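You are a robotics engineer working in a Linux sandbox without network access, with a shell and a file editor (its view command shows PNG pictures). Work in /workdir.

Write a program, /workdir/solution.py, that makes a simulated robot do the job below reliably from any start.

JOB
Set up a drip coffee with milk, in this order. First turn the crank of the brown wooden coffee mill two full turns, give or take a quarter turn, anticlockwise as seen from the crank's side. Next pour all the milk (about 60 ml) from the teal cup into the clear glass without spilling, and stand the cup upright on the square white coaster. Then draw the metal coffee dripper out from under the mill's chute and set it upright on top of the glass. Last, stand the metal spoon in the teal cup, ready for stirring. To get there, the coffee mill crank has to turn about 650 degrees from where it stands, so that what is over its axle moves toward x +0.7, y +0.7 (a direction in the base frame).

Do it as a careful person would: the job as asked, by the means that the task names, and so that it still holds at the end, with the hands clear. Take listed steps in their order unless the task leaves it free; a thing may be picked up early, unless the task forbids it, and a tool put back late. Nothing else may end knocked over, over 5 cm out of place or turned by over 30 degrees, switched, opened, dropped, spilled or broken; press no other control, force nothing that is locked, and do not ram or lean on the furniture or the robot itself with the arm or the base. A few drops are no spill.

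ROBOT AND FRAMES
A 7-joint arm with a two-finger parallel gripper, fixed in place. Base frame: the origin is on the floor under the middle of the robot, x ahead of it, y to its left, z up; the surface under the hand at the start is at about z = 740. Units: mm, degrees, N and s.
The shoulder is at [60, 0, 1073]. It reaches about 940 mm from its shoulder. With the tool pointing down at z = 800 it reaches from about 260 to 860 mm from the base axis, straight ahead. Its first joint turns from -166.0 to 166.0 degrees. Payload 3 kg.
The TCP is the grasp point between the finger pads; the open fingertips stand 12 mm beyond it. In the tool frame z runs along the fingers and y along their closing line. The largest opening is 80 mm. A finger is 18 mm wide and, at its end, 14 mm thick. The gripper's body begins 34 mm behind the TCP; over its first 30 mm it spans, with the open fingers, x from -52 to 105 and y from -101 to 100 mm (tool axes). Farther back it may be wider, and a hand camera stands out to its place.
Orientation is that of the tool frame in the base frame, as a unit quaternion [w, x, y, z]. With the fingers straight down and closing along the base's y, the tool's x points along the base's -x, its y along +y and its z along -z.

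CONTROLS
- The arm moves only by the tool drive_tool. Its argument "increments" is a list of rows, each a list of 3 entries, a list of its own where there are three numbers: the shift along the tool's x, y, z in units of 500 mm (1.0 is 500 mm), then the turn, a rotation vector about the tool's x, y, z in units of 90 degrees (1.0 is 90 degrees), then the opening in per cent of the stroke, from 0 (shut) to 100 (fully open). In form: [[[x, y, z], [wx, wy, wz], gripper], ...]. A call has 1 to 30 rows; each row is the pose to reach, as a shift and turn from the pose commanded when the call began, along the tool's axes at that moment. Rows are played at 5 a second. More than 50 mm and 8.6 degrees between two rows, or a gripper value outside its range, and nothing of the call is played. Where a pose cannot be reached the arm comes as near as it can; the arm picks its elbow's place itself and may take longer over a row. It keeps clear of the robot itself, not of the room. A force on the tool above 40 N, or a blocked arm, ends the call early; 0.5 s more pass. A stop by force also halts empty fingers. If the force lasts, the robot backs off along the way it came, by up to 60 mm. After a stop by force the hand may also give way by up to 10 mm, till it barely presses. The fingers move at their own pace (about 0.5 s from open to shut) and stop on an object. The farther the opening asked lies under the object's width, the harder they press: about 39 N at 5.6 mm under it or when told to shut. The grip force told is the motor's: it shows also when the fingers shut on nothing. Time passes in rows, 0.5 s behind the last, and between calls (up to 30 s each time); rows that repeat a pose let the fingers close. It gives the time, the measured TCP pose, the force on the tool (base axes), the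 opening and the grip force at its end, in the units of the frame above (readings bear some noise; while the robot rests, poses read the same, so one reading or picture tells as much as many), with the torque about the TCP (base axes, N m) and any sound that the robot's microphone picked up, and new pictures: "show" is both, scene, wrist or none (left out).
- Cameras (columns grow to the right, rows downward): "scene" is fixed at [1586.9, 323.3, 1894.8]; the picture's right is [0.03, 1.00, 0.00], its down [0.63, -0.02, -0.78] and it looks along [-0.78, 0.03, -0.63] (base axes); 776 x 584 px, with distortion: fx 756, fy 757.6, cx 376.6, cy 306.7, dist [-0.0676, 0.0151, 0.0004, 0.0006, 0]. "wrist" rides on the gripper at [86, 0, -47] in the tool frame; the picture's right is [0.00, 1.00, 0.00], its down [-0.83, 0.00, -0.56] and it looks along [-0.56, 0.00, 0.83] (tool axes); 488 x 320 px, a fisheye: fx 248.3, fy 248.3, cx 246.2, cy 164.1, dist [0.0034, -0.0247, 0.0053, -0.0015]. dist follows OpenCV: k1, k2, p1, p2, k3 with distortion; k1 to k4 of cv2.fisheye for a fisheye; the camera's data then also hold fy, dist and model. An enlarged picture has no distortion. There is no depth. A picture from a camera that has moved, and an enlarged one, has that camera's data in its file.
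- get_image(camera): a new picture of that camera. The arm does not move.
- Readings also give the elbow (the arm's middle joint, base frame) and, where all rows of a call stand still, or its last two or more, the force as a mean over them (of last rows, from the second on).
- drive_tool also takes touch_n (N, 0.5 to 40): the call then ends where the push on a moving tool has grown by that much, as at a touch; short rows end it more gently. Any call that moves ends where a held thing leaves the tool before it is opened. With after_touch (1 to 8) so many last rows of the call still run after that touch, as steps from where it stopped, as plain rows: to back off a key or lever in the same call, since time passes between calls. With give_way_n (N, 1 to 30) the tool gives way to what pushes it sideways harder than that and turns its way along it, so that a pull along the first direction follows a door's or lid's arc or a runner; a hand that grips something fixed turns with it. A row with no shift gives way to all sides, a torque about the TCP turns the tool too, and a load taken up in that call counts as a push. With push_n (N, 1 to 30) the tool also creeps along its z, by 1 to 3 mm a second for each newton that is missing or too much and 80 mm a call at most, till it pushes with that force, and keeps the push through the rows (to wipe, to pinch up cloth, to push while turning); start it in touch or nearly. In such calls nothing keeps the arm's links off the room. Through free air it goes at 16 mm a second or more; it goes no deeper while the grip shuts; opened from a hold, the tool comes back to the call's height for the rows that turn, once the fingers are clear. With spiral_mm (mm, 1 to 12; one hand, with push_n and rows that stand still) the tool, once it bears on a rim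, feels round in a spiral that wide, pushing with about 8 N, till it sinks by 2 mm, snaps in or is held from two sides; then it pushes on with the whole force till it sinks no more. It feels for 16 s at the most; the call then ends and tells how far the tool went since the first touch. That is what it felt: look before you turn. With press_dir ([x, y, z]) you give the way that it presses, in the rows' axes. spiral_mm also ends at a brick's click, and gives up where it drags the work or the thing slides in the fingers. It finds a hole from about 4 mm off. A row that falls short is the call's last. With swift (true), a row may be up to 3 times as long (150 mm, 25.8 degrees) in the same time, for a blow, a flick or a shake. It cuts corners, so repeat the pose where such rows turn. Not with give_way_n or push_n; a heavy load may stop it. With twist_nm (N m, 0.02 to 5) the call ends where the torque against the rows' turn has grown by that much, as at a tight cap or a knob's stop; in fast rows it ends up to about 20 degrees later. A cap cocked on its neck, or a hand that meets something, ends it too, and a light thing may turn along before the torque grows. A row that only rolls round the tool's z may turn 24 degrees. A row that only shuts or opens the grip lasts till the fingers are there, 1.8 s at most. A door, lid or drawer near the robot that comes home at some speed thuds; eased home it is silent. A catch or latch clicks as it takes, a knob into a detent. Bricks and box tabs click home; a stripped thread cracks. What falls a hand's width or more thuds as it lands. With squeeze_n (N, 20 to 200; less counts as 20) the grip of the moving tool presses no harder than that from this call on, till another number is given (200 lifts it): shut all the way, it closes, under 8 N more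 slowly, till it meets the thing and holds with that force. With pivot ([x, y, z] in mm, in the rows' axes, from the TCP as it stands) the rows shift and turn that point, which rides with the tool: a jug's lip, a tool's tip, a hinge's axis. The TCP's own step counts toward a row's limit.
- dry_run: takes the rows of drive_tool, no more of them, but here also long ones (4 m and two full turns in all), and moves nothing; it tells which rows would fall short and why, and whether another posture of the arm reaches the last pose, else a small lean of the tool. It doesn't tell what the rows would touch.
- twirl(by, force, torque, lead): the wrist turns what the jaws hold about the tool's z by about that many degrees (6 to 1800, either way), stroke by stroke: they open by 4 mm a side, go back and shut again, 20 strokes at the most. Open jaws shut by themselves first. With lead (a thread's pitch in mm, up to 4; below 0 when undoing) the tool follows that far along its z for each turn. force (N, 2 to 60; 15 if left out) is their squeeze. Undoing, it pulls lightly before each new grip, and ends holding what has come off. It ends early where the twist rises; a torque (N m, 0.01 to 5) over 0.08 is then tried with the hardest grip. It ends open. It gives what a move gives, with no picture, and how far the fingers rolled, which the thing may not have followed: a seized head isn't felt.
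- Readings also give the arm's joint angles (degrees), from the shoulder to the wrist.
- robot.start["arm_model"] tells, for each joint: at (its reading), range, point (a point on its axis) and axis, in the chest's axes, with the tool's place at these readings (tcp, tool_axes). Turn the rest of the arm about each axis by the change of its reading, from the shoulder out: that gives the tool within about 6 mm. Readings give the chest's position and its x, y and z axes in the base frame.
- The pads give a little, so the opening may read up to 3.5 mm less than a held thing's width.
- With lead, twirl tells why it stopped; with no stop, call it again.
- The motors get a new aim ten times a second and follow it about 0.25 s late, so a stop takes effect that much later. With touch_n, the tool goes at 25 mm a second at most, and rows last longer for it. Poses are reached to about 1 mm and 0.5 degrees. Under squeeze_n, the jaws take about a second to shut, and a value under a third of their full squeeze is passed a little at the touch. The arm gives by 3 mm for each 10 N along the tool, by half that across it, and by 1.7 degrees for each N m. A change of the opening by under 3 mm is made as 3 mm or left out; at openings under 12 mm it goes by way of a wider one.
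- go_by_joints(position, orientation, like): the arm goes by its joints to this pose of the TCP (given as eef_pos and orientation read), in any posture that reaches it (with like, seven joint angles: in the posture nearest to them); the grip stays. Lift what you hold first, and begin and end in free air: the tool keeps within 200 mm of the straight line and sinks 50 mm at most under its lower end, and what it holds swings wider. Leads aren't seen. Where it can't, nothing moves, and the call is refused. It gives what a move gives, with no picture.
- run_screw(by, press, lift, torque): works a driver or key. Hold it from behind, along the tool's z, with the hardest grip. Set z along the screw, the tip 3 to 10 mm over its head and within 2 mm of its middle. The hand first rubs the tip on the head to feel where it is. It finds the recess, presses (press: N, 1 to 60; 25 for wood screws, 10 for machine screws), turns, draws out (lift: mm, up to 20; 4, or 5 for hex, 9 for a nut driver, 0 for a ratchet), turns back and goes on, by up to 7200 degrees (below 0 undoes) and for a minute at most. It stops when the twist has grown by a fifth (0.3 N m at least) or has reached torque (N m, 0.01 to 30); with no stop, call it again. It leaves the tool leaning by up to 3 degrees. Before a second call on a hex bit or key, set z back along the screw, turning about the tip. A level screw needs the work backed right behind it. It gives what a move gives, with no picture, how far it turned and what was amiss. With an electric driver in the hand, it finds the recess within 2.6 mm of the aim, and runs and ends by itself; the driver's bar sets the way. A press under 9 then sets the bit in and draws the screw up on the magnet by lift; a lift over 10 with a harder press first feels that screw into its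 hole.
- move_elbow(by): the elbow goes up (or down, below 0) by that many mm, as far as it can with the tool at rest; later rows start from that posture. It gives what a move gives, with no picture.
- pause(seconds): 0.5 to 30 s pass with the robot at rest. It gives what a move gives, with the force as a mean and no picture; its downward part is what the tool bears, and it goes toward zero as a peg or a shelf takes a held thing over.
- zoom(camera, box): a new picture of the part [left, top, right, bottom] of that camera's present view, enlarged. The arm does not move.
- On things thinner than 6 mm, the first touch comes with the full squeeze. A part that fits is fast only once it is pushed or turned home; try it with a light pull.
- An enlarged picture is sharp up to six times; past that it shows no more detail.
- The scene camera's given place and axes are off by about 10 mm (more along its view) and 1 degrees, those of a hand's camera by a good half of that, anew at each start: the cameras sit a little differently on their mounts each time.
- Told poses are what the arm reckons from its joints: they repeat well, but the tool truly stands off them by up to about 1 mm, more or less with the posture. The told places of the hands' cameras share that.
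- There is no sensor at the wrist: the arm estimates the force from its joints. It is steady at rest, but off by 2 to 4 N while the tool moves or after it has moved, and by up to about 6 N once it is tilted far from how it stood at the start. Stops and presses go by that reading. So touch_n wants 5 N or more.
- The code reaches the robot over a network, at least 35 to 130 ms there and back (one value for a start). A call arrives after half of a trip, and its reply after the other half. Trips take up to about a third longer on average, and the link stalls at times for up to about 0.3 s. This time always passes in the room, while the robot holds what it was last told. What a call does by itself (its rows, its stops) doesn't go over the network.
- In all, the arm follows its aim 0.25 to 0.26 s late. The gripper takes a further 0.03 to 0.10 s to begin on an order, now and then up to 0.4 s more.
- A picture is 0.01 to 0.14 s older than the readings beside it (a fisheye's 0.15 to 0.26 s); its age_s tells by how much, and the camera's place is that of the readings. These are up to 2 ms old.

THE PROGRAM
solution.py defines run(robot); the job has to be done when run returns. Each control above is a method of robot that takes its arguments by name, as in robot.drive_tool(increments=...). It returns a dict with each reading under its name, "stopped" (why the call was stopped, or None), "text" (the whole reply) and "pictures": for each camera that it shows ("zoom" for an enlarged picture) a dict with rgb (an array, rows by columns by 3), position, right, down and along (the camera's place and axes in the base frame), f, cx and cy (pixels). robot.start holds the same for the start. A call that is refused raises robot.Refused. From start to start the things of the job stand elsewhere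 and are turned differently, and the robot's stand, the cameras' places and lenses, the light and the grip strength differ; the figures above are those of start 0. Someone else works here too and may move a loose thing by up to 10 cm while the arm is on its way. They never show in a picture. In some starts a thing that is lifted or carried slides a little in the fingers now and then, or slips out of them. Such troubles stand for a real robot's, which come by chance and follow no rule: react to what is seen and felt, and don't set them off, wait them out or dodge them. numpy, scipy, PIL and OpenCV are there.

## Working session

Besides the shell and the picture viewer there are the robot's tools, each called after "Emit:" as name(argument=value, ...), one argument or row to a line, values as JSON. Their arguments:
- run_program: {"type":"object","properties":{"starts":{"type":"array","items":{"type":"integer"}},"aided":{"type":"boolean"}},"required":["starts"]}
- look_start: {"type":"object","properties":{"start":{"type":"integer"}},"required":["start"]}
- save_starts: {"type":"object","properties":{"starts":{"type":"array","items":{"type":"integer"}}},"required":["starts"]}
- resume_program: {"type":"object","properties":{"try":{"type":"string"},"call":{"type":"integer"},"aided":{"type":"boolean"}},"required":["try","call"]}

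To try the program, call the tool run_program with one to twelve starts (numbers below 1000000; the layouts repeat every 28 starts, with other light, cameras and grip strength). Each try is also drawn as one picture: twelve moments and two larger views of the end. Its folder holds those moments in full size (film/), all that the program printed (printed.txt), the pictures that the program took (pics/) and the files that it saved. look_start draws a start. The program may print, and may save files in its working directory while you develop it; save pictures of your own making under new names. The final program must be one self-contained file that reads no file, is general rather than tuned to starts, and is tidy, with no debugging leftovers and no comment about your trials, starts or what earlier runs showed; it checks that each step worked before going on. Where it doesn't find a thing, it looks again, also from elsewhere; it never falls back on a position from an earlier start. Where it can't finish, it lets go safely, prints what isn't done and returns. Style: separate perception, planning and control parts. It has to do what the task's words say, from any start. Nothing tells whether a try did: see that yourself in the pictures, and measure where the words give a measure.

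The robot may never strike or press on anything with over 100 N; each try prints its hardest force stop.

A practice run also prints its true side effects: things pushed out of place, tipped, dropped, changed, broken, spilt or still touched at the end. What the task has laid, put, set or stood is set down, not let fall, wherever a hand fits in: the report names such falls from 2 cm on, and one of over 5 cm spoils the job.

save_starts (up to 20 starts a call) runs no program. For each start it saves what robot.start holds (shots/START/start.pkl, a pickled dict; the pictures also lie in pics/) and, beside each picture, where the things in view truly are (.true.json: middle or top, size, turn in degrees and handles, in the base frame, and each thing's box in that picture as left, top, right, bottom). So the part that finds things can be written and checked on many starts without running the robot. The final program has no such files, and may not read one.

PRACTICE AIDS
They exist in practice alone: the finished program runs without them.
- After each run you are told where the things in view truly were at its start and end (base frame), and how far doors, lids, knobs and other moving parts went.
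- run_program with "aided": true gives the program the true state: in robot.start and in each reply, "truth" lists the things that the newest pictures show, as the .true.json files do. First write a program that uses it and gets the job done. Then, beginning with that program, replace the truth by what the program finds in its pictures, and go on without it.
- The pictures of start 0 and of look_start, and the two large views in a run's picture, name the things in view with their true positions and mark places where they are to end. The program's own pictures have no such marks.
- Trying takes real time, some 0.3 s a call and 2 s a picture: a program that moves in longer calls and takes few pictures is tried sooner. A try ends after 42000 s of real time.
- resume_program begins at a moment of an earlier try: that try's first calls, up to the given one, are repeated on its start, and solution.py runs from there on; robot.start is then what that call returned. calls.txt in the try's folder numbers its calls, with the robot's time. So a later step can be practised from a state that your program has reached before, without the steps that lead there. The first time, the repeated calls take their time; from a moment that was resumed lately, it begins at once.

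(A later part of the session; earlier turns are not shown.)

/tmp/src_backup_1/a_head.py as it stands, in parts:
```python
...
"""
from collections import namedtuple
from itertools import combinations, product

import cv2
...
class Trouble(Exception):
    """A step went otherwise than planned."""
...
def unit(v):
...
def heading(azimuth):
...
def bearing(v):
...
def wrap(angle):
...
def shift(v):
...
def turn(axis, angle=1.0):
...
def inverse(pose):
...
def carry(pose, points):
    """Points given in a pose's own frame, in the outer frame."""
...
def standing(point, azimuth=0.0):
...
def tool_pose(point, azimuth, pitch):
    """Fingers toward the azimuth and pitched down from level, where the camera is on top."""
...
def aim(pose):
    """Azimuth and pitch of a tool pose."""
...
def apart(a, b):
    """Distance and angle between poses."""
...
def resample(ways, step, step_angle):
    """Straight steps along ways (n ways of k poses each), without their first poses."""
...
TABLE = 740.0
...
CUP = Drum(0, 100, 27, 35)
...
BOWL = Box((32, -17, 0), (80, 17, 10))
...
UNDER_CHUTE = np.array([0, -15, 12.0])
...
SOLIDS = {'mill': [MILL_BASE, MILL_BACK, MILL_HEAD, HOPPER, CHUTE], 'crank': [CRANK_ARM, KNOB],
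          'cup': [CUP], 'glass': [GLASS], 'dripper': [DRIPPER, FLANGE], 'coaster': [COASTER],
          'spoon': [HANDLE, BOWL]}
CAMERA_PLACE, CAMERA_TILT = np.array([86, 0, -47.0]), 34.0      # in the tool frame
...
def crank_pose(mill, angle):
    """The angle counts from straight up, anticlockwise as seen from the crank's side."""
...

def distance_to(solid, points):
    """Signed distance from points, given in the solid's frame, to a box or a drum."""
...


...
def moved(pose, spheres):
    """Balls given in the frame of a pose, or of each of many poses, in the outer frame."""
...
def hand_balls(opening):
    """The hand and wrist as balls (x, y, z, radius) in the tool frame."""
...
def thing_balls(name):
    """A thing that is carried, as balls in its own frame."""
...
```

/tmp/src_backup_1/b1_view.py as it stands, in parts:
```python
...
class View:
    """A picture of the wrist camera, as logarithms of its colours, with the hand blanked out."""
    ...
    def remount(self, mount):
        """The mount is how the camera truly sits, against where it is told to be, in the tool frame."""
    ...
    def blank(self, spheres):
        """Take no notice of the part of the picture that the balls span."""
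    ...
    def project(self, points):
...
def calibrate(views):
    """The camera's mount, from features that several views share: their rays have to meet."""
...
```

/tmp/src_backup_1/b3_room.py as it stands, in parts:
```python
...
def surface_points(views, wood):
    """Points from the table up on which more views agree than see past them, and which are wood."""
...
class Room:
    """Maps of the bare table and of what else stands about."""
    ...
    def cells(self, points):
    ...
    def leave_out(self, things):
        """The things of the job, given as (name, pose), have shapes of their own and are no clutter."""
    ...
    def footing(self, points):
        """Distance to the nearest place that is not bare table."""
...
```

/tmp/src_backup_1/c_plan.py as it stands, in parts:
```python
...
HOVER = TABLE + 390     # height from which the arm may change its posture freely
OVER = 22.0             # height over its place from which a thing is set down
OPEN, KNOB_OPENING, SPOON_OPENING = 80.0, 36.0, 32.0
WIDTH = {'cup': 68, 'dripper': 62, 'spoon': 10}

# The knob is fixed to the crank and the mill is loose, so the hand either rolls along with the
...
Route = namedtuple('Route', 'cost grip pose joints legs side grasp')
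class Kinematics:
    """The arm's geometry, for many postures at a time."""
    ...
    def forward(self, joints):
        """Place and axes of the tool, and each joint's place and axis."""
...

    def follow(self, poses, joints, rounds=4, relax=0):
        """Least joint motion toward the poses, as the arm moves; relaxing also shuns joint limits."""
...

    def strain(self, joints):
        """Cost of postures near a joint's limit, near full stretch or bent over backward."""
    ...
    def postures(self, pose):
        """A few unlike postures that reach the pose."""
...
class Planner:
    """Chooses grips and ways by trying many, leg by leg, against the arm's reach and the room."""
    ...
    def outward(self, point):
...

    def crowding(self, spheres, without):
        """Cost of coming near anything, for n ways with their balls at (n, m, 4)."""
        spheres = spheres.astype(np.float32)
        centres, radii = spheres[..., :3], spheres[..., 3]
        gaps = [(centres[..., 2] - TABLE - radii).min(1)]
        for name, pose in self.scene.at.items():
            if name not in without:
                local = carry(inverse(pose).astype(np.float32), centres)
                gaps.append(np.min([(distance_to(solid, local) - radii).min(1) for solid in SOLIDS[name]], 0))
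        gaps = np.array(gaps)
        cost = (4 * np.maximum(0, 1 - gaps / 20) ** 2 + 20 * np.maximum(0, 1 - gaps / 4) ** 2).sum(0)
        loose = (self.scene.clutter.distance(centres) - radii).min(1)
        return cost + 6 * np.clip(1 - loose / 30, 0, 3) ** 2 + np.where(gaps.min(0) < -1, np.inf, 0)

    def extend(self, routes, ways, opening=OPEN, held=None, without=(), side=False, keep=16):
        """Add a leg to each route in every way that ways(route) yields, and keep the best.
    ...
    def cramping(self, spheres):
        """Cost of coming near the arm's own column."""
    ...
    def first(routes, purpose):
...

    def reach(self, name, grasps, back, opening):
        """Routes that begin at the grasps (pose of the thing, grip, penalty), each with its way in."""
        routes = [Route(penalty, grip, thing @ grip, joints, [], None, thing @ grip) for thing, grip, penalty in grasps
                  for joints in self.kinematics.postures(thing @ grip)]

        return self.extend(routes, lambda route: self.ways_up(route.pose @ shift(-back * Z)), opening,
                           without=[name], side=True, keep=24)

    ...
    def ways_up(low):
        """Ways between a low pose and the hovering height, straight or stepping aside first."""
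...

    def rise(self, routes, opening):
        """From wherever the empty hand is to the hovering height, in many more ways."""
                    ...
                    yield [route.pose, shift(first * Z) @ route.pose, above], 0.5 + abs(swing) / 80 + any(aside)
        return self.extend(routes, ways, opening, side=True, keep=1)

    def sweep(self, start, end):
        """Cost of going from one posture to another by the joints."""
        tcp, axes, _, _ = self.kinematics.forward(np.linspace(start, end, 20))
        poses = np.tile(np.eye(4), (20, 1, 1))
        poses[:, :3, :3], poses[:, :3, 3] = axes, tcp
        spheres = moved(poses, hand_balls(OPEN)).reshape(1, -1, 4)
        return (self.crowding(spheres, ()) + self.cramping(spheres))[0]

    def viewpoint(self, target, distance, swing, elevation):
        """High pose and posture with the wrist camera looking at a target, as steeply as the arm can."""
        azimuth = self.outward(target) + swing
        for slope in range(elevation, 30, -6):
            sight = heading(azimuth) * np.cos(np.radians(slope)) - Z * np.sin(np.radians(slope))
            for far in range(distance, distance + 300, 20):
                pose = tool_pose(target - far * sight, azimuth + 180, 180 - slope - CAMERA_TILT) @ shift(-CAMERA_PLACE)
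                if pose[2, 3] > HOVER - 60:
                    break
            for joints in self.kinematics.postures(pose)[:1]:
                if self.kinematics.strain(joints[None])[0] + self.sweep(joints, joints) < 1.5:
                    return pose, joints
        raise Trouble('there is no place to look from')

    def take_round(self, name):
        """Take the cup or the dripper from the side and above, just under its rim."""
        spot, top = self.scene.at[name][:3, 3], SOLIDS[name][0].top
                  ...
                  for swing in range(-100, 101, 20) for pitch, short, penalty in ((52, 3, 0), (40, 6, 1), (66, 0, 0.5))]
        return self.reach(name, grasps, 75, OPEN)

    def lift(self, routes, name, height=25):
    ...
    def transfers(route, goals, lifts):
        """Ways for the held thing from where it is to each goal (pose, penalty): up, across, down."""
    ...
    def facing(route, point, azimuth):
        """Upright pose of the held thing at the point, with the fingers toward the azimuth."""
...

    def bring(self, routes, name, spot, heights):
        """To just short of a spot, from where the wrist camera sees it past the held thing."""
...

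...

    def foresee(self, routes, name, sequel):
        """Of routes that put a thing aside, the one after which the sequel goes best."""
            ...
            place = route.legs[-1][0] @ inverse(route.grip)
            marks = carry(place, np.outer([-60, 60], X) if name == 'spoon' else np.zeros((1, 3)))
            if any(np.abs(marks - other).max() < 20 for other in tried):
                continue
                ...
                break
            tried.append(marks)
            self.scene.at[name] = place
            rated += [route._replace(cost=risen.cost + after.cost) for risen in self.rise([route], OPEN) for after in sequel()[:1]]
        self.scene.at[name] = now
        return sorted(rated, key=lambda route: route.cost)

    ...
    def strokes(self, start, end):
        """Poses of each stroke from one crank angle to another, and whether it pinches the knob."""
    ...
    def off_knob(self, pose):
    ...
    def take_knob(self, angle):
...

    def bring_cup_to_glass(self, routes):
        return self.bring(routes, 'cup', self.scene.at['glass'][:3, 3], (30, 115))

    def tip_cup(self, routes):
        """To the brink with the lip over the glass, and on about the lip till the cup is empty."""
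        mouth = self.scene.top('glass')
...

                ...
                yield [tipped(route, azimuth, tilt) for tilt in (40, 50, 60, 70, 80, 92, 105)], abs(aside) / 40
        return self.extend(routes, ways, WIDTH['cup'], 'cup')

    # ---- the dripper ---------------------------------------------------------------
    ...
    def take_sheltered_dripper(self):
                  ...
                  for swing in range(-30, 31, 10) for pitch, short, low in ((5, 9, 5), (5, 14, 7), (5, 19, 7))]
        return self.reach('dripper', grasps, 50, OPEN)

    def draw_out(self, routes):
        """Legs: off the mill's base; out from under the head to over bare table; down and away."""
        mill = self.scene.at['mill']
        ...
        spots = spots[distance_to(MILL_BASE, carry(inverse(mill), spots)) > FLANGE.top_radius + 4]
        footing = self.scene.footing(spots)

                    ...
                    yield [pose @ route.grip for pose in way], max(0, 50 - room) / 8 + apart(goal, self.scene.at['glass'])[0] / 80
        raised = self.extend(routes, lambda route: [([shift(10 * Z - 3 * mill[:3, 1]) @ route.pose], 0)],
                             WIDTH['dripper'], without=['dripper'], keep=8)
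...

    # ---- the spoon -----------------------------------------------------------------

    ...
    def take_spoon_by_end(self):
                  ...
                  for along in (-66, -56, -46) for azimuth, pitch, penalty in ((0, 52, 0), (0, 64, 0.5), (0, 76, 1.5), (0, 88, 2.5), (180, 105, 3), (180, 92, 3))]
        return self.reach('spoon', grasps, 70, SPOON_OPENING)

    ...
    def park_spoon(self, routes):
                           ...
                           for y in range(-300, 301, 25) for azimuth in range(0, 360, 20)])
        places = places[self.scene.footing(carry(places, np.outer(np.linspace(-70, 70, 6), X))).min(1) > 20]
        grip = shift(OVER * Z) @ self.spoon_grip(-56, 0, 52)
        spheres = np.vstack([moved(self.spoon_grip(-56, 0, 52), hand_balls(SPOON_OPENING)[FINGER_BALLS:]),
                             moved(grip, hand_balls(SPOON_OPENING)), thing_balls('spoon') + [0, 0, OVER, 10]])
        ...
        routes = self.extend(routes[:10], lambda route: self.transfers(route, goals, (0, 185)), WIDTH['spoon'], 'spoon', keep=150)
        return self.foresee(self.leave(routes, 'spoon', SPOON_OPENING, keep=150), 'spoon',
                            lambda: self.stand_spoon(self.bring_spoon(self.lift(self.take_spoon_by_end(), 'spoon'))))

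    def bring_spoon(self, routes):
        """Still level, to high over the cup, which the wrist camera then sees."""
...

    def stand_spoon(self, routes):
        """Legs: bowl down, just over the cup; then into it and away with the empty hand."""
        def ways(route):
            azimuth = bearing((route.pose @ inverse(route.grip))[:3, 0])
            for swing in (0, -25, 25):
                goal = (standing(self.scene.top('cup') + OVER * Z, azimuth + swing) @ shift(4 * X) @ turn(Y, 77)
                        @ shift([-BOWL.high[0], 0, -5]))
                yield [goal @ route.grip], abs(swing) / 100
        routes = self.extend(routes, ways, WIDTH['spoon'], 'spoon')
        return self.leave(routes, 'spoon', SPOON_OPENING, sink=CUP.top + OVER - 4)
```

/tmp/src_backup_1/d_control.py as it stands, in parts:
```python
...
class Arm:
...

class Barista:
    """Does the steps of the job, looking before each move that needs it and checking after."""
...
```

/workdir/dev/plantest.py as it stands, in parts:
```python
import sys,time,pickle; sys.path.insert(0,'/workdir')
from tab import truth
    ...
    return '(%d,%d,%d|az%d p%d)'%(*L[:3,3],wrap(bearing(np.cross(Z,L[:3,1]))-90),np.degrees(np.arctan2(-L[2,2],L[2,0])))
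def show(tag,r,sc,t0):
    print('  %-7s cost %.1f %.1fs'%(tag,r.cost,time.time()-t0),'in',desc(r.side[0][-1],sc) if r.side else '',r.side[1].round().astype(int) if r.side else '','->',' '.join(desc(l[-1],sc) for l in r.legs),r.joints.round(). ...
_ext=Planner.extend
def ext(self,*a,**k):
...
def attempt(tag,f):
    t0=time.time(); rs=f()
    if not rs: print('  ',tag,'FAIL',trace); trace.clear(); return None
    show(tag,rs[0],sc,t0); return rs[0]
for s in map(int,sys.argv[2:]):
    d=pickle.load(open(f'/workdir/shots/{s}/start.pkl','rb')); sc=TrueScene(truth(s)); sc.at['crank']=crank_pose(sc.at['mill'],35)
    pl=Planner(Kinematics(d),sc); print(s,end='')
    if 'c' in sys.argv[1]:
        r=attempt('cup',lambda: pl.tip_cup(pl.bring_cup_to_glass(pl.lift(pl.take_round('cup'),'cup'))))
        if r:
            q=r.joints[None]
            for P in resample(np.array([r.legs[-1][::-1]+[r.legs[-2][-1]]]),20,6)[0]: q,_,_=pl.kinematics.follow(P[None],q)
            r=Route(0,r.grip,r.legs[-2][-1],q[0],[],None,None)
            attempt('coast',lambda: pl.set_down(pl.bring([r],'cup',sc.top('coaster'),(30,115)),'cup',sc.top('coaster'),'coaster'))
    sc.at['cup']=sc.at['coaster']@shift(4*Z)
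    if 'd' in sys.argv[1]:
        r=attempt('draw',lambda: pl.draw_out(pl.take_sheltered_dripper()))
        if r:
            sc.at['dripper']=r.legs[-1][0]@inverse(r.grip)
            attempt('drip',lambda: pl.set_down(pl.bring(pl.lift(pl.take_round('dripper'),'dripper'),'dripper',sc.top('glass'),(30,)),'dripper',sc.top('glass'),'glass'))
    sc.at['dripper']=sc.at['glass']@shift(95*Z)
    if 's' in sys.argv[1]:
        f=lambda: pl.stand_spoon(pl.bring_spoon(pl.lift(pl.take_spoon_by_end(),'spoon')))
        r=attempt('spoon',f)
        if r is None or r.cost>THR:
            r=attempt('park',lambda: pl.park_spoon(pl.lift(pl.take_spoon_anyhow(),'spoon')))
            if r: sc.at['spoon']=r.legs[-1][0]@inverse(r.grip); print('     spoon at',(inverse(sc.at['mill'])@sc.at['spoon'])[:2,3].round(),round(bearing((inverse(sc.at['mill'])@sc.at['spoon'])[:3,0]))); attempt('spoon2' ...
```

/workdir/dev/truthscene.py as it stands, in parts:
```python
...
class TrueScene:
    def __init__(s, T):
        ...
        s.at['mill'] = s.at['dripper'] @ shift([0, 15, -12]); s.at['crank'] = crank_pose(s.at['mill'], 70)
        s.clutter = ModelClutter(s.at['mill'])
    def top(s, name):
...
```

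```bash
cd /workdir; df -h . | tail -1; du -sh runs; cat > src/b4_scene.py <<'E'

class Scene:
    """Where everything is, as far as the pictures tell."""
    SURE = {'hopper': 0.4, 'mill': 0.2, 'knob': 0.2, 'cup': 0.52, 'glass': 0.42, 'dripper': 0.44, 'coaster': 0.6, 'spoon': 0.52}
    SEARCH = {'coaster': (6, range(0, 90, 10)), 'spoon': (5, range(0, 360, 6))}

    def __init__(self, first_view):
        self.first_view, self.mount = first_view, np.eye(4)
        self.at, self.seen = {}, set()      # seen: found in a picture since it was last handled
        self.room = self.wood = None

    def top(self, name):
        solid = SOLIDS[name][0]
        return carry(self.at[name], Z * (solid.top if isinstance(solid, Drum) else solid.high[2]))

    def stands_on(self, name, other, tolerance):
        return {name, other} <= self.seen and np.linalg.norm(self.at[name][:3, 3] - self.top(other)) < tolerance

    def opaque(self, *without):
        return [(name, pose) for name, pose in self.at.items() if name not in (*without, 'glass')]

    def support(self, name, points):
        """Height of what a thing would stand on, at each of the points."""
        heights = np.full(len(points), TABLE)
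        for other in {'cup': ['coaster'], 'dripper': ['coaster', 'mill', 'glass']}.get(name, []):
            if other in self.at:
                top = self.top(other)[2]
                local = carry(inverse(self.at[other]), points * [1, 1, 0] + Z * (top - 1))
                heights[distance_to(SOLIDS[other][0], local) < 0] = top
        return heights

    def window(self, tool, target, radius):
        """The part of the wrist picture that shows a ball round the target, if that is worth enlarging."""
        view = self.first_view
        target = carry(view.tool @ inverse(tool), target)
        half = view.focal[0] * np.arctan(radius / np.linalg.norm(target - view.eye))
        if half > 140:
            return None
        middle = np.clip(view.project(target), half, np.array(view.open.shape[::-1]) - 1 - half)
        return [int(edge) for edge in (*(middle - half), *(middle + half))]

    # ---- single things ---------------------------------------------------------------

    def look(self, name, views, middle, radius, where=None):
        """The best fit for a thing upright within the radius, and its agreement."""
        step, azimuths = self.SEARCH.get(name, (4, [bearing(self.at.get(name, np.eye(4))[:3, 0])]))
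        spots = disc(middle, radius, step)
        if where is not None and where[self.room.cells(spots)[:2]].any():
            spots = spots[where[self.room.cells(spots)[:2]]]
        spots[:, 2] = self.support(name, spots)
        things = self.opaque(name, *(['mill', 'crank'] if name == 'hopper' else []))
        return search(name, views, upright(spots, azimuths), on_the_flat(name in self.SEARCH), things)

    def find(self, name, views, radius):
        """Update a thing's place, if it is seen within the radius; a fit at its old place needs less agreement."""
        pose, score = self.look(name, views, self.at[name][:3, 3], radius, self.room.near_table)
        if score < self.SURE[name] * (0.7 if displacement(name, pose, self.at[name]) < 8 else 1):
            return False
        self.at[name] = pose
        self.seen.add(name)
        return True

    def find_mill(self, views, radius):
        """Update the mill's place by its hopper and its sides, and then its crank's; tells the crank's angle."""
        hopper, score = self.look('hopper', views, self.at['mill'][:3, 3], radius)
        if score < self.SURE['hopper']:
            return None
        pose, score = search('mill', views, upright(hopper[None, :3, 3], range(0, 360, 4)), on_the_flat(True),
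                             self.opaque('mill', 'crank'), tries=6)
        if score < self.SURE['mill']:
            return None
        self.at['mill'] = pose
        return self.find_crank(views, max(range(0, 360, 4), key=lambda angle: self.rate_crank('crank', views, angle, 4)))

    def rate_crank(self, part, views, angle, gap):
        pose = crank_pose(self.at['mill'], angle)
        sightings = sight(part, views, pose, gap, self.opaque('crank'))
        return agreement(sightings, pose[None], gap / 2)[0] if sightings else 0

    def find_crank(self, views, about):
        """The crank's angle, if its knob is seen near the angle given."""
        score, angle = max((self.rate_crank('knob', views, near, 1.5), near) for near in about + np.arange(-14, 14.1, 0.5))
        if score < self.SURE['knob']:
            return None
        self.at['crank'] = crank_pose(self.at['mill'], angle)
        return angle

    def shows_milk(self, name, views):
        """Whether the bottom of the cup or the glass, seen through its mouth, is paler than wood."""
        floor, top, palest = disc(8 * Z, 20, 4), SOLIDS[name][0].top, []
        for view in views:
            eye = carry(inverse(self.at[name]), view.eye)
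            mouth = floor + (eye - floor) * (top - 8) / (eye[2] - 8)
            colours = view.colours(carry(self.at[name], floor)[None], 1)[0]
            palest += list(colours[(np.hypot(mouth[:, 0], mouth[:, 1]) < 28) & np.isfinite(colours[:, 0])].min(1))
        if len(palest) < 15:
            raise Trouble(f'the bottom of the {name} is not to be seen')
        return np.percentile(palest, 70) > self.wood.min() + 0.35

    def shows_spoon_in_cup(self, views):
        """Whether every view shows the handle leaning over the rim, darker than both its sides."""
        poses = np.array([self.at['cup'] @ turn(Z, azimuth) @ shift([29, 0, CUP.top]) @ turn(Y, lean)
                          for azimuth in range(0, 360, 3) for lean in range(8, 37, 4)])
        axis, scores = carry(poses, np.outer(np.arange(0, 41, 4), Z)), []
        for view in views:
            aside = 9 * unit(np.cross(poses[:, None, :3, 2], view.eye - axis))
            left, middle, right = (view.colours(axis + side * aside, 1) @ DARK for side in (-1, 0, 1))
            scores.append(np.nan_to_num(np.tanh(2 * (middle - np.maximum(left, right)))).mean(1))
        return np.min(scores, 0).max() > 0.3

    @staticmethod
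    def spoon_grip(view, grip):
        """How the spoon sits in the fingers now: it can swing about the pads."""
        def swing(angle):
            return shift(grip[:3, 3]) @ turn(Y, angle) @ shift(-grip[:3, 3])
        poses = view.tool @ inverse(grip) @ np.array([swing(angle) for angle in range(-10, 41)])
        pose, score = search('spoon', [view], poses, lambda size: [swing(size), shift(size * Y / 2)], [], 3)
        return inverse(pose) @ view.tool if score > 0.3 else grip

    # ---- the whole table -------------------------------------------------------------

    def sketch(self, views, middle):
        """Find how the camera sits, and first places of the tall things; tells whether all were seen."""
        self.at, self.room, self.mount = {}, None, calibrate(views)
        for view in (self.first_view, *views):
            view.remount(self.mount)
        for name, look in (('mill', 'hopper'), ('cup', 'cup'), ('glass', 'glass')):
            pose, score = self.look(look, views, middle, 1000)
            if score < 0.7 * self.SURE[look]:
                return False
            self.at[name] = pose
        return True

    def survey(self, views):
        """After a sketch, find the other things and map the room; tells whether all were seen."""
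        around = np.concatenate([carry(self.at[name], ring(70, 0)[0]) for name in ('cup', 'glass')])[None]
        self.wood = np.nanmedian(np.concatenate([view.colours(around, 3)[0] for view in views]), 0)
        middle = np.mean([self.at[name][:3, 3] for name in ('mill', 'cup', 'glass')], 0)
        room = self.room = Room(middle, *surface_points(views, self.wood))
        if self.find_mill(views, 20) is not None:
            self.at['dripper'] = self.at['mill'] @ shift(UNDER_CHUTE)
        for name in ('coaster', 'spoon'):
            pose, score = self.look(name, views, middle, 700, room.flat_things)
            if score > 0.7 * self.SURE[name]:
                self.at[name] = pose
        room.leave_out(self.at.items())
        return len(self.at) == len(SOLIDS)
E
python - <<'E'
p='/workdir/src/a_head.py'; s=open(p).read()
s=s.replace('''def distance_to(solid, points):''','''def displacement(name, a, b):
    """How far a thing has moved between two poses; only the spoon's turn counts."""
    points = np.outer([-60, 60] if name == 'spoon' else [0], X)
    return np.linalg.norm(carry(a, points) - carry(b, points), axis=1).max()


def distance_to(solid, points):''')
open(p,'w').write(s)

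p='/workdir/src/c_plan.py'; s=open(p).read()
def rep(a,b):
    global s
    assert s.count(a)==1,(s.count(a),a)
    s=s.replace(a,b)
rep('''OVER = 22.0             # height over its place from which a thing is set down
OPEN, KNOB_OPENING, SPOON_OPENING = 80.0, 36.0, 32.0
WIDTH = {'cup': 68, 'dripper': 62, 'spoon': 10}
''','''LIFTS = (125, 235)      # heights at which a thing is carried: over the cup, or over the mill
OVER = 22.0             # height over its place from which a thing is set down
OPEN = 80.0
OPENING = {'cup': OPEN, 'dripper': OPEN, 'spoon': 32.0, 'knob': 36.0}
WIDTH = {'cup': 68, 'dripper': 62, 'spoon': 10, 'knob': 20}
''')
rep('''    def crowding(self, spheres, without):
        """Cost of coming near anything, for n ways with their balls at (n, m, 4)."""
        spheres = spheres.astype(np.float32)
        centres, radii = spheres[..., :3], spheres[..., 3]
        gaps = [(centres[..., 2] - TABLE - radii).min(1)]
        for name, pose in self.scene.at.items():
            if name not in without:
                local = carry(inverse(pose).astype(np.float32), centres)
                gaps.append(np.min([(distance_to(solid, local) - radii).min(1) for solid in SOLIDS[name]], 0))
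        gaps = np.array(gaps)
        cost = (4 * np.maximum(0, 1 - gaps / 20) ** 2 + 20 * np.maximum(0, 1 - gaps / 4) ** 2).sum(0)
        loose = (self.scene.clutter.distance(centres) - radii).min(1)
''','''    def gap(self, spheres, name):
        local = carry(np.float32(inverse(self.scene.at[name])), spheres[..., :3])
        return np.min([(distance_to(solid, local) - spheres[..., 3]).min(-1) for solid in SOLIDS[name]], 0)

    def crowding(self, spheres, without):
        """Cost of coming near anything, for n ways with their balls at (n, m, 4)."""
        spheres = np.float32(spheres)
        centres, radii = spheres[..., :3], spheres[..., 3]
        gaps = np.array([(centres[..., 2] - TABLE - radii).min(1)]
                        + [self.gap(spheres, name) for name in self.scene.at if name not in without])
        cost = (4 * np.maximum(0, 1 - gaps / 20) ** 2 + 20 * np.maximum(0, 1 - gaps / 4) ** 2).sum(0)
        loose = (self.scene.room.gap(centres) - radii).min(1) if self.scene.room else np.inf
''')
rep('''    def reach(self, name, grasps, back, opening):''','''    def reach(self, name, grasps, back):''')
rep('''                  for joints in self.kinematics.postures(thing @ grip)]

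        return self.extend(routes, lambda route: self.ways_up(route.pose @ shift(-back * Z)), opening,''','''                  for joints in self.kinematics.postures(thing @ grip)]
        return self.extend(routes, lambda route: self.ways_up(route.pose @ shift(-back * Z)), OPENING[name],''')
rep('''    def rise(self, routes, opening):''','''    def touched(self, route, opening):
        """The things that the hand is at already."""
        return [name for name in self.scene.at if self.gap(moved(route.pose, hand_balls(opening)), name) < 0]

    def back_off(self, routes, opening):
        """The empty hand out of whatever it is at, best the way that it came."""
        def ways(route):
            for up, back, penalty in ((12, 60, 0), (0, 50, 1), (35, 35, 2), (60, 0, 4)):
                yield [shift(up * Z) @ route.pose @ shift(-back * Z)], penalty
        return self.extend(routes, ways, opening, without=self.touched(routes[0], opening))

    def rise(self, routes, opening):''')
rep('''        return self.extend(routes, ways, opening, side=True, keep=1)''','''        return self.extend(routes, ways, opening, without=self.touched(routes[0], opening), side=True, keep=1)''')
a=s.index('    def viewpoint('); b=s.index('    def take_round(')
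s=s[:a]+'''    def viewpoint(self, target, distance, swing, elevation):
        """High pose and posture with the wrist camera looking at a target, from as near that way as the arm can."""
        changes = product(range(-60, 61, 20), range(-24, 37, 6), (False, True))
        for aside, steeper, flipped in sorted(changes, key=lambda c: abs(c[0]) / 20 + abs(c[1]) / 6 + 2.5 * c[2]):
            azimuth, slope = self.outward(target) + swing + aside, elevation + steeper
            if flipped:
                azimuth, slope = azimuth + 180, 180 - slope
            sight = heading(azimuth) * np.cos(np.radians(slope)) - Z * np.sin(np.radians(slope))
            pose = tool_pose(target - distance * sight, azimuth + 180, 180 - slope - CAMERA_TILT) @ shift(-CAMERA_PLACE)
            pose = shift(sight * max(0, HOVER - 60 - pose[2, 3]) / sight[2]) @ pose
            for joints in self.kinematics.postures(pose)[:1]:
                if self.kinematics.strain(joints[None])[0] + self.sweep(joints, joints) < 1.5:
                    return pose, joints
        raise Trouble('there is no place to look from')

'''+s[b:]
rep("return self.reach(name, grasps, 75, OPEN)","return self.reach(name, grasps, 75)")
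a=s.index('    def bring(self'); b=s.index('    def foresee(')
s=s[:a]+'''    def bring(self, routes, name, to):
        """To high up and just short of another thing, which the wrist camera then sees past the held one."""
        spot = self.scene.top(to) * [1, 1, 0] + Z * (TABLE + LIFTS[0])

        def ways(route):
            goals = [(self.facing(route, spot - 110 * heading(azimuth), azimuth), 0)
                     for azimuth in self.outward(spot) + np.arange(-150, 151, 25)]
            return self.transfers(route, goals, LIFTS)
        return self.extend(routes, ways, WIDTH[name], name, keep=70)

    def set_on(self, routes, name, on):
        """Legs: to where the other thing is seen from afar; from near by; to just over it; down and away."""
        spot = self.scene.top(on)

        def nearer(route):
            azimuth = aim(route.pose)[0]
            goals = [(self.facing(route, spot - 60 * heading(azimuth + swing) + height * Z, azimuth + swing),
                      abs(swing) / 100 + height / 60) for swing in (0, -25, 25) for height in (30, 120)]
            return self.transfers(route, goals, (0,))

        def over(route):
            return self.transfers(route, [(self.facing(route, spot + OVER * Z, aim(route.pose)[0]), 0)], (0,))
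        routes = self.extend(self.bring(routes, name, on), nearer, WIDTH[name], name, keep=70)
        return self.leave(self.extend(routes, over, WIDTH[name], name), name, on)

    def leave(self, routes, name, *others, sink=OVER, keep=16):
        def ways(route):
            down = shift(-sink * Z) @ route.pose
            yield [down, shift(15 * Z) @ down @ shift(-50 * Z)], 0
        return self.extend(routes, ways, OPENING[name], without=[name, *others], keep=keep)

    def put_aside(self, routes, name):
        """Legs: to over bare table near by; down and away."""
        under = (routes[0].pose @ inverse(routes[0].grip))[:3, 3] * [1, 1, 0] + TABLE * Z
        spots = disc(under, 300, 35)
        spots = spots[self.scene.room.footing(spots) > (75 if name == 'spoon' else 50)]

        def ways(route):
            goals = [(self.facing(route, spot + OVER * Z, aim(route.pose)[0] + swing), np.linalg.norm(spot - under) / 150)
                     for spot in spots for swing in (0, -45, 45)]
            return self.transfers(route, goals, LIFTS[:1])
        return self.leave(self.extend(routes, ways, WIDTH[name], name), name)

'''+s[b:]
rep('''            marks = carry(place, np.outer([-60, 60], X) if name == 'spoon' else np.zeros((1, 3)))
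            if any(np.abs(marks - other).max() < 20 for other in tried):''','''            if any(displacement(name, place, other) < 24 for other in tried):''')
rep("tried.append(marks)","tried.append(place)")
rep('''            rated += [route._replace(cost=risen.cost + after.cost) for risen in self.rise([route], OPEN) for after in sequel()[:1]]''',
'''            rated += [route._replace(cost=risen.cost + after.cost)
                      for risen in self.rise([route], OPENING[name]) for after in sequel()[:1]]''')
s=s.replace("KNOB_OPENING","OPENING['knob']")
rep('''    def bring_cup_to_glass(self, routes):
        return self.bring(routes, 'cup', self.scene.at['glass'][:3, 3], (30, 115))

    def tip_cup(self, routes):
        """To the brink with the lip over the glass, and on about the lip till the cup is empty."""''','''    def pour(self, routes):
        """Legs: to near the glass; to the brink, with the lip over it; on about the lip till the cup is empty."""''')
rep('''        return self.extend(routes, ways, WIDTH['cup'], 'cup')
''','''        return [route._replace(legs=route.legs[:-1] + [route.legs[-1][:1], route.legs[-1][1:]])
                for route in self.extend(self.bring(routes, 'cup', 'glass'), ways, WIDTH['cup'], 'cup')]
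''')
rep('''        return self.reach('dripper', grasps, 50, OPEN)
''','''        ease_off = shift(10 * Z - 3 * heading(inward))
        return self.extend(self.reach('dripper', grasps, 50), lambda route: [([ease_off @ route.pose], 0)],
                           WIDTH['dripper'], without=['dripper'], keep=8)
''')
rep('''"""Legs: off the mill's base; out from''','''"""Legs: out from''')
rep("footing = self.scene.footing(spots)","footing = self.scene.room.footing(spots)")
a=s.index("        raised = self.extend(routes, lambda route: [([shift(10 * Z - 3 * mill"); b=s.index('    # ---- the spoon')
s=s[:a]+'''        routes = self.leave(self.extend(routes, ways, WIDTH['dripper'], 'dripper', keep=120), 'dripper', keep=120)
        return self.foresee(routes, 'dripper', lambda: self.set_on(self.take_round('dripper'), 'dripper', 'glass'))

'''+s[b:]
rep("return self.reach(name, grasps, 75)","return self.lift(self.reach(name, grasps, 75), name)")
s=s.replace("return self.reach('spoon', grasps, 70, SPOON_OPENING)","return self.lift(self.reach('spoon', grasps, 70), 'spoon')")
rep("self.scene.footing(carry(places","self.scene.room.footing(carry(places")
rep('''        return self.foresee(self.leave(routes, 'spoon', SPOON_OPENING, keep=150), 'spoon',
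                            lambda: self.stand_spoon(self.bring_spoon(self.lift(self.take_spoon_by_end(), 'spoon'))))
''','''        return self.foresee(self.leave(routes, 'spoon', keep=150), 'spoon', lambda: self.stand_spoon(self.take_spoon_by_end()))
''')
s=s.replace("hand_balls(SPOON_OPENING)","hand_balls(OPENING['spoon'])")
a=s.index("    def bring_spoon(")
s=s[:a]+'''    def stand_spoon(self, routes):
        """Legs: still level, to high beside the cup; bowl down, to just over it; into it and away."""
        mouth = self.scene.top('cup')

        def beside(route):
            goals = [(standing(mouth + 130 * Z, azimuth) @ shift([-15, aside, 0]), 0)
                     for azimuth in self.outward(mouth) + np.arange(-165, 166, 30) for aside in (-75, 75)]
            return self.transfers(route, goals, (0,))

        def over(route):
            azimuth = aim(route.pose)[0] - aim(route.grip)[0]
            for swing in (0, -25, 25):
                goal = standing(mouth + OVER * Z, azimuth + swing) @ shift(4 * X) @ turn(Y, 77) @ shift([-BOWL.high[0], 0, -5])
                yield [goal @ route.grip], abs(swing) / 100
        routes = self.extend(self.extend(routes, beside, WIDTH['spoon'], 'spoon', keep=40), over, WIDTH['spoon'], 'spoon')
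        return self.leave(routes, 'spoon', sink=CUP.top + OVER - 4)

'''
open(p,'w').write(s)
E
grep -n "SPOON_OPENING\|cap_glass\|set_down" src/c_plan.py
```

```text
/dev/vda        252G  2.4G   79G   3% /
524M	runs
```

```bash
cd /workdir; python - <<'E'
p='/workdir/src/d_control.py'; s=open(p).read()
a=s.index('class Barista:')
s=s[:a]+'''class Skills:
    """Getting about, looking, taking and setting down; each raises Trouble where it goes wrong."""

    def __init__(self, robot):
        self.robot, self.arm = robot, Arm(robot)
        self.scene = Scene(View(robot.start['pictures']['wrist'], self.arm.pose, OPEN, np.eye(4)))
        self.planner = Planner(Kinematics(robot.start), self.scene)
        self.held, self.grip = None, np.eye(4)
        self.setbacks = 0       # in a row

    def here(self):
        return [Route(0, self.grip, self.arm.goal, self.arm.joints, [], None, None)]

    def is_low(self):
        return self.arm.goal[2, 3] < HOVER - 65

    def rise(self):
        """Empty-handed up to the hovering height."""
        if self.is_low():
            self.arm.move(self.planner.first(self.planner.rise(self.here(), self.arm.opening), 'rise').side[0])

    def hover(self, pose, joints):
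        """To a high pose in the posture given, by way of folded postures if the direct way is tight."""
        self.rise()
        if self.planner.sweep(self.arm.joints, joints) < 2:
            with suppress(self.robot.Refused):
                return self.arm.go_by_joints(pose, joints)
        for posture in (self.arm.joints, joints):
            self.arm.go_by_joints(*self.planner.folded(posture))
        return self.arm.go_by_joints(pose, joints)

    # ---- looking ---------------------------------------------------------------------

    def picture(self, target=None, radius=0):
        """A wrist picture at rest, enlarged on the ball round the target if there is one."""
        self.arm.wait(0.5)
        box = None if target is None else self.scene.window(self.arm.pose, target, radius)
        if box is None:
            picture = self.robot.get_image(camera='wrist')['pictures']['wrist']
        else:
            picture = self.robot.zoom(camera='wrist', box=box)['pictures']['zoom']
        return View(picture, self.arm.pose, self.arm.width, self.scene.mount)

    def views_of(self, target, distance, sides, radius=None):
        """Pictures from sides given as (swing, elevation); after a setback, from somewhere else."""
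        views = []
        for swing, elevation in sides:
            self.hover(*self.planner.viewpoint(target, distance, swing + 20 * ((self.setbacks + 1) % 3 - 1), elevation))
            views.append(self.picture(target, radius) if radius else self.picture())
        return views

    def look_for(self, name):
        """Find a thing afresh from high up, from other sides and farther round if need be; gives the views."""
        self.scene.seen.discard(name)
        for radius, sides in ((120, ((-25, 64), (25, 86))), (220, ((55, 62), (-55, 72), (0, 100))),
                              (400, ((0, 55), (-90, 75), (90, 75)))):
            views = self.views_of(self.scene.top(name), 280 + radius, sides, radius + 60)
            if self.scene.find(name, views, radius):
                return views
        raise Trouble(f'the {name} is not to be seen')

    def glance(self, name):
        """Update a thing's place from where the hand is; tells whether it is seen."""
        if self.held == 'spoon':
            self.grip = self.scene.spoon_grip(self.picture(), self.grip)
        view = self.picture(self.scene.top(name), 140)
        if self.held:
            view.blank(moved(self.arm.pose @ inverse(self.grip), thing_balls(self.held)) + [0, 0, 0, 3])
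        return self.scene.find(name, [view], 110)

    def confirm(self, name, tolerance):
        """Look that a thing is still about where the plan has it."""
        before = self.scene.at[name]
        if not self.glance(name):
            if self.held:
                self.carry(self.planner.first(self.planner.lift(self.here(), self.held, 130), 'look from higher up').legs[0])
                self.glance(name)
            raise Trouble(f'the {name} is not where it was')
        if displacement(name, before, self.scene.at[name]) > tolerance:
            raise Trouble(f'the {name} has been moved')

    # ---- taking and setting down -------------------------------------------------------

    def grips(self, name):
        return abs(self.arm.width - WIDTH[name]) < 7

    def go_in(self, route, opening):
        """To the end of a route's way in, short of its grasp."""
        (before, beside, above), joints = route.side
        self.hover(above, joints)
        self.arm.jaws(opening)
        self.arm.move([beside, before])

    def take(self, name, routes):
        """Go in, aiming anew twice from close by, close on the thing and lift it."""
        route = self.planner.first(routes, f'take the {name}')
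        planned, before = self.scene.at[name], route.side[0][0]
        self.go_in(route, OPENING[name])
        halfway = (before + route.grasp) / 2
        for start, end, tolerance in ((before, halfway, 20), (halfway, route.grasp, 8)):
            self.confirm(name, tolerance)
            start, end = self.scene.at[name] @ inverse(planned) @ [start, end]
            self.arm.move([start])
            if self.arm.feel(end, 5) and apart(self.arm.pose, end)[0] > 4:
                raise Trouble(f'the fingers met something short of the {name}')
        self.scene.seen.discard(name)
        self.arm.jaws(0)
        if not self.grips(name):
            raise Trouble(f'the fingers missed the {name}')
        self.held, self.grip = name, route.grip
        self.carry([route.legs[0][0] @ inverse(route.grasp) @ self.arm.goal])

    def carry(self, way):
        self.arm.move(way, step=20, step_angle=5)
        if not self.grips(self.held):
            raise Trouble(f'the {self.held} has slipped')

    def deliver(self, routes, to):
        """Carry the held thing to another, aiming anew after the first two legs; gives the last leg."""
        route = self.planner.first(routes, f'bring the {self.held} to the {to}')
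        planned = self.scene.top(to)

        def aimed(leg):
            return list(shift(self.scene.top(to) - planned) @ leg @ inverse(route.grip) @ self.grip)
        for leg, tolerance in zip(route.legs[:-1], (20, 12, None)):
            self.carry(aimed(leg))
            if tolerance:
                self.confirm(to, tolerance)
        return aimed(route.legs[-1])

    def put(self, way):
        """Lower the held thing till it stands, let go and draw back."""
        (down, away), over, name = way, self.arm.goal, self.held
        touched = self.arm.feel(shift(12 * Z) @ down, 5) or self.arm.feel(shift(-8 * Z) @ down, 1.5)
        if not touched or self.arm.pose[2, 3] - down[2, 3] > 18:
            self.carry([over])
            raise Trouble(f'the {name} met something on its way down' if touched else f'there is nothing under the {name}')
        self.scene.at[name] = self.arm.pose @ inverse(self.grip)
        self.held, self.grip = None, np.eye(4)
        self.arm.jaws(OPENING[name])
        self.arm.move([self.arm.goal @ inverse(down) @ away], step=15)

    def put_aside(self, routes=None):
        """Set the held thing on the bare table: by the best of the routes, or else near by."""
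        routes = routes or self.planner.put_aside(self.here(), self.held)
        across, down = self.planner.first(routes, f'put the {self.held} aside').legs
        self.carry(across)
        self.put(down)

    def recover(self, keep_hold):
        """After trouble, get to where a step can begin: with a sound hold, or with the hand empty and clear."""
        self.arm.wait(0.5)
        if self.held and not self.grips(self.held):
            pose = self.arm.pose @ inverse(self.grip)
            self.scene.at[self.held] = standing([*pose[:2, 3], TABLE], bearing(pose[:3, 0]))
            self.held, self.grip = None, np.eye(4)
        if self.held:
            if not keep_hold:
                self.put_aside()
        elif self.is_low():
            if self.arm.opening == 0 and self.arm.width > 3:
                self.arm.jaws(min(OPEN, self.arm.width + 16))
            for route in self.planner.back_off(self.here(), self.arm.opening)[:1]:
                self.arm.move(route.legs[0], step=15)


class Barista(Skills):
    """The steps of the job.  A step looks first and acts if there is need, so that doing it again checks it."""
    CRANK_TURN, CRANK_SLACK = 690, 30

    def __init__(self, robot):
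        super().__init__(robot)
        self.crank_start = self.crank_angle = None
        self.surveyed = self.ground = self.poured = self.spilt = self.spoon_in_cup = False

    def undone(self):
        """What is still to do, in order, as (words, step)."""
        steps = [('find the things', self.survey, self.surveyed),
                 ('turn the crank', self.grind, self.ground),
                 ('pour the milk', self.empty_cup, self.poured),
                 ('stand the cup on the coaster', self.empty_cup, self.scene.stands_on('cup', 'coaster', 16)),
                 ('set the dripper on the glass', self.cap_glass, self.scene.stands_on('dripper', 'glass', 11)),
                 ('stand the spoon in the cup', self.stand_spoon, self.spoon_in_cup)]
        return [(words, step) for words, step, done in steps if not done]

    def work(self):
        """Go on with the first step that is not done, till all are or there is no getting on."""
        for _ in range(30):
            if self.spoon_in_cup or self.setbacks == 6:
                break
            words, step = self.undone()[0]
            try:
                if self.setbacks:
                    self.recover(keep_hold=self.setbacks % 3 > 0)
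                step()
                self.setbacks = 0
            except (Trouble, self.robot.Refused) as trouble:
                print(f'While trying to {words}: {trouble}')
                self.setbacks += 1

    def stand_clear(self):
        try:
            self.recover(keep_hold=False)
            self.rise()
        except (Trouble, self.robot.Refused) as trouble:
            print(f'While standing clear: {trouble}')

    def holds(self, name):
        """Whether the hand holds that thing; any other is put aside."""
        if self.held not in (None, name):
            self.put_aside()
        return self.held == name

    def survey(self):
        """Look round from where the scene camera aims, then over the tall things seen."""
        camera, shoulder = self.robot.start['pictures']['scene'], self.planner.kinematics.shoulder
        eye, sight = np.array(camera['position']), np.array(camera['along'])
        middle = self.planner.outward(eye + sight * (TABLE - eye[2]) / sight[2])
        foot, views = np.array([*shoulder[:2], TABLE + 50]), []

        def overlook(*stations):
            for azimuth, reach, swing, elevation in stations:
                views.extend(self.views_of(foot + reach * heading(azimuth), 480, [(swing, elevation)]))
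        overlook((middle - 11, 560, -25, 62), (middle + 11, 540, 25, 76))
        for aside, swing in ((33, 40), (60, -40), (90, 25), (120, -25)):
            overlook((middle + aside, 560, -20, 62), (middle - aside, 540, 20, 76))
            if self.scene.sketch(views, foot):
                spots = [pose[:3, 3] - foot for pose in self.scene.at.values()]
                azimuths, reach = [wrap(bearing(spot) - middle) + middle for spot in spots], np.linalg.norm(spots, axis=1).mean()
                low, high = min(azimuths) - 15, max(azimuths) + 15
                overlook((low, reach - 80, swing, 72), (low, reach + 150, -swing, 58), ((low + high) / 2, reach + 200, swing, 56),
                         (high, reach + 150, swing, 58), (high, reach - 80, -swing, 72), ((low + high) / 2, reach - 100, 180, 100))
                self.surveyed = self.scene.sketch(views, foot) and self.scene.survey(views)
                if self.surveyed:
                    return
        raise Trouble('not all things are to be seen')

    def look_at_mill(self):
        """Update the mill's place and the crank's angle, which counts on over whole turns; gives the views."""
        target = carry(self.scene.at['mill'], np.array([-40, 0, 140.0]))
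        for radius, sides in ((110, ((-50, 62), (0, 104), (40, 55))), (250, ((60, 70), (0, 60), (-60, 80)))):
            views = self.views_of(target, 230 + radius, sides, radius + 30)
            angle = self.scene.find_mill(views, radius)
            if angle is not None:
                self.crank_angle = angle if self.crank_angle is None else self.crank_angle + wrap(angle - self.crank_angle)
                return views
        raise Trouble('the mill and its crank are not to be seen')

    def grind(self):
        views = self.look_at_mill()
        if self.crank_start is None:
            self.crank_start = self.crank_angle
        self.ground = self.crank_angle - self.crank_start > self.CRANK_TURN - self.CRANK_SLACK
        if self.ground:
            self.scene.at['dripper'] = self.scene.at['mill'] @ shift(UNDER_CHUTE)
            return
        self.go_in(self.planner.first(self.planner.take_knob(self.crank_angle), 'take the knob'), OPENING['knob'])
        view = self.picture()
        angle = self.scene.find_crank([view], self.crank_angle) and self.scene.find_crank(views + [view], self.crank_angle)
        if angle is None:
            raise Trouble('the knob is not where it was')
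        try:
            self.turn_crank(angle, self.crank_start + self.CRANK_TURN)
        finally:
            self.arm.jaws(OPENING['knob'])
            self.arm.move([self.planner.off_knob(self.arm.goal)])

    def turn_crank(self, start, end):
        for i, (poses, pinch, angle) in enumerate(self.planner.strokes(start, end)):
            if i == 0 and self.arm.feel(poses[0], 5):
                raise Trouble('the fingers met something short of the knob')
            self.arm.jaws(OPENING['knob'])
            self.arm.move(poses[:1], smooth=True)
            self.arm.jaws(0 if pinch else WIDTH['knob'] + 2.5, squeeze=20)
            if pinch and abs(self.arm.width - WIDTH['knob']) > 4:
                raise Trouble('the fingers missed the knob')
            self.arm.move(poses[1:], smooth=True)
            self.crank_angle, self.scene.at['crank'] = angle, crank_pose(self.scene.at['mill'], angle)

    def empty_cup(self):
        """Pour the milk and stand the cup on the coaster."""
        plan, scene = self.planner, self.scene
        if not self.holds('cup'):
            self.look_for('glass')
            views = self.look_for('cup')
            self.poured = self.poured and not scene.shows_milk('cup', views)
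            self.look_for('coaster')
            if self.poured and scene.stands_on('cup', 'coaster', 16):
                return
            routes = plan.take_round('cup')
            self.take('cup', plan.set_on(routes, 'cup', 'coaster') if self.poured else plan.pour(routes))
        if not self.poured:
            self.pour(self.deliver(plan.pour(self.here()), 'glass'))
        self.put(self.deliver(plan.set_on(self.here(), 'cup', 'coaster'), 'coaster'))

    def pour(self, way):
        """Tip the cup slowly, let it drain and tip it back the same way."""
        brink = self.arm.goal
        try:
            self.arm.move(way, step=10, step_angle=2, smooth=True)
            self.arm.wait(3)
            self.poured = True
        finally:
            passed = [pose for pose in way if apart(pose, brink)[1] < apart(self.arm.goal, brink)[1]]
            self.arm.move(passed[::-1] + [brink], step=15, step_angle=5, smooth=True)

    def cap_glass(self):
        """Draw the dripper out, stand it on the table to take it from above, and set it on the glass."""
        plan = self.planner
        if not self.holds('dripper'):
            self.look_for('dripper')
            if self.scene.stands_on('dripper', 'glass', 11):
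                return
            self.spilt = not self.scene.shows_milk('glass', self.look_for('glass'))
            if plan.sheltered():
                self.look_for('spoon')
                self.take('dripper', plan.draw_out(plan.take_sheltered_dripper()))
            else:
                self.take('dripper', plan.set_on(plan.take_round('dripper'), 'dripper', 'glass'))
        if aim(self.grip)[1] < 20:
            self.put_aside(plan.draw_out(self.here()))
        else:
            self.put(self.deliver(plan.set_on(self.here(), 'dripper', 'glass'), 'glass'))

    def stand_spoon(self):
        """Where the hand has no room at the handle's end, the spoon is first laid elsewhere."""
        plan, scene = self.planner, self.scene
        if not self.holds('spoon'):
            if scene.shows_spoon_in_cup(self.look_for('cup')):
                self.spoon_in_cup = True
                self.look_for('dripper')
                return
            if not scene.stands_on('cup', 'coaster', 16):
                return
            self.look_for('spoon')
            routes = plan.stand_spoon(plan.take_spoon_by_end())
            cost = routes[0].cost if routes else np.inf
            parking = plan.park_spoon(plan.take_spoon_anyhow()) if cost > 12 else []
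            if parking and parking[0].cost < cost - 2:
                self.take('spoon', parking)
                self.put_aside(plan.park_spoon(self.here()))
                return
            self.take('spoon', routes)
        self.put(self.deliver(plan.stand_spoon(self.here()), 'cup'))


def run(robot):
    barista = Barista(robot)
    barista.work()
    barista.stand_clear()
    faults = [f'Not done: {words}' for words, _ in barista.undone()] + ['No milk was seen in the glass'] * barista.spilt
    print('\\n'.join(faults) or 'The drip coffee is set up')
'''
open(p,'w').write(s)
p='/workdir/src/a_head.py'; s=open(p).read()
s=s.replace("from collections import namedtuple\n","from collections import namedtuple\nfrom contextlib import suppress\n")
open(p,'w').write(s)
p='/workdir/src/c_plan.py'; s=open(p).read()
a=s.index('    def sweep(self'); b=s.index('    def viewpoint(')
s=s[:a]+'''    def sweep(self, start, end):
        """Cost of going from one posture to another by the joints."""
        spheres = moved(self.kinematics.poses(np.linspace(start, end, 20)), hand_balls(OPEN)).reshape(1, -1, 4)
        return (self.crowding(spheres, ()) + self.cramping(spheres))[0]

    def folded(self, joints):
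        """A high pose near the column, on the side where the joints have the hand, and its posture."""
        azimuth = self.outward(self.kinematics.poses(joints[None])[0, :3, 3])
        joints = np.array([azimuth, -15, 0, 120, 0, 70, np.clip(joints[6], -120, 60)])
        return self.kinematics.poses(joints[None])[0], joints

'''+s[b:]
s=s.replace('''    def follow(self, poses''','''    def poses(self, joints):
        poses = np.tile(np.eye(4), (len(joints), 1, 1))
        poses[:, :3, 3], poses[:, :3, :3] = self.forward(joints)[:2]
        return poses

    def follow(self, poses''')
open(p,'w').write(s)

p='/workdir/dev/truthscene.py'; s=open(p).read()
s=s.replace("s.clutter = ModelClutter(s.at['mill'])","s.clutter = ModelClutter(s.at['mill']); s.room = s; s.gap = s.clutter.distance")
open(p,'w').write(s)
p='/workdir/dev/plantest.py'; s=open(p).read()
s=s[:s.index('for s in map(int')]+'''for s in map(int,sys.argv[2:]):
    d=pickle.load(open(f'/workdir/shots/{s}/start.pkl','rb')); sc=TrueScene(truth(s)); sc.at['crank']=crank_pose(sc.at['mill'],40)
    pl=Planner(Kinematics(d),sc); print(s,end='')
    if 'c' in sys.argv[1]:
        r=attempt('cup',lambda: pl.pour(pl.take_round('cup')))
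        if r:
            q=r.joints[None]
            for P in resample(np.array([r.legs[-1][::-1]+[r.legs[-2][-1]]]),20,6)[0]: q,_,_=pl.kinematics.follow(P[None],q)
            r=Route(0,r.grip,r.legs[-2][-1],q[0],[],None,None)
            attempt('coast',lambda: pl.set_on([r],'cup','coaster'))
            attempt('aside',lambda: pl.put_aside([r],'cup'))
    sc.at['cup']=sc.at['coaster']@shift(4*Z)
    if 'd' in sys.argv[1]:
        r=attempt('draw',lambda: pl.draw_out(pl.take_sheltered_dripper()))
        if r:
            sc.at['dripper']=r.legs[-1][0]@inverse(r.grip)
            attempt('drip',lambda: pl.set_on(pl.take_round('dripper'),'dripper','glass'))
    sc.at['dripper']=sc.at['glass']@shift(95*Z)
    if 's' in sys.argv[1]:
        f=lambda: pl.stand_spoon(pl.take_spoon_by_end())
        r=attempt('spoon',f)
        if r is None or r.cost>THR:
            r=attempt('park',lambda: pl.park_spoon(pl.take_spoon_anyhow()))
            if r: sc.at['spoon']=r.legs[-1][0]@inverse(r.grip); attempt('spoon2',f)
    print()
'''
s=s.replace("def show(tag,r,sc,t0):\n","def show(tag,r,sc,t0):\n    if not os.environ.get('V'): print(' %s %.1f(%.0fs)'%(tag,r.cost,time.time()-t0),end=''); trace.clear(); return\n").replace("import sys,","import os,sys,").replace("print('  ',tag,'FAIL',trace)","print(' ',tag,'FAIL',trace if os.environ.get('V') else '',end='')")
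open(p,'w').write(s)
E
export OMP_NUM_THREADS=1 OPENBLAS_NUM_THREADS=1; (python dev/plantest.py cds $(seq 0 13) > /tmp/p1.txt 2>&1 &  python dev/plantest.py cds $(seq 14 27) > /tmp/p2.txt 2>&1; wait); cat /tmp/p1.txt /tmp/p2.txt
```

```text
0 cup 5.2(2s) coast 2.4(0s)Traceback (most recent call last):
  File "/workdir/dev/plantest.py", line 30, in <module>
    attempt('aside',lambda: pl.put_aside([r],'cup'))
    ~~~~~~~^^^^^^^^^^^^^^^^^^^^^^^^^^^^^^^^^^^^^^^^^
  File "/workdir/dev/plantest.py", line 17, in attempt
    t0=time.time(); rs=f()
                       ~^^
  File "/workdir/dev/plantest.py", line 30, in <lambda>
    attempt('aside',lambda: pl.put_aside([r],'cup'))
                            ~~~~~~~~~~~~^^^^^^^^^^^
  File "<string>", line 300, in put_aside
NameError: name 'disc' is not defined. Did you mean: 'desc'?
14 cup 4.9(3s) coast 2.7(0s)Traceback (most recent call last):
  File "/workdir/dev/plantest.py", line 30, in <module>
    attempt('aside',lambda: pl.put_aside([r],'cup'))
    ~~~~~~~^^^^^^^^^^^^^^^^^^^^^^^^^^^^^^^^^^^^^^^^^
  File "/workdir/dev/plantest.py", line 17, in attempt
    t0=time.time(); rs=f()
                       ~^^
  File "/workdir/dev/plantest.py", line 30, in <lambda>
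    attempt('aside',lambda: pl.put_aside([r],'cup'))
                            ~~~~~~~~~~~~^^^^^^^^^^^
  File "<string>", line 300, in put_aside
NameError: name 'disc' is not defined. Did you mean: 'desc'?
```

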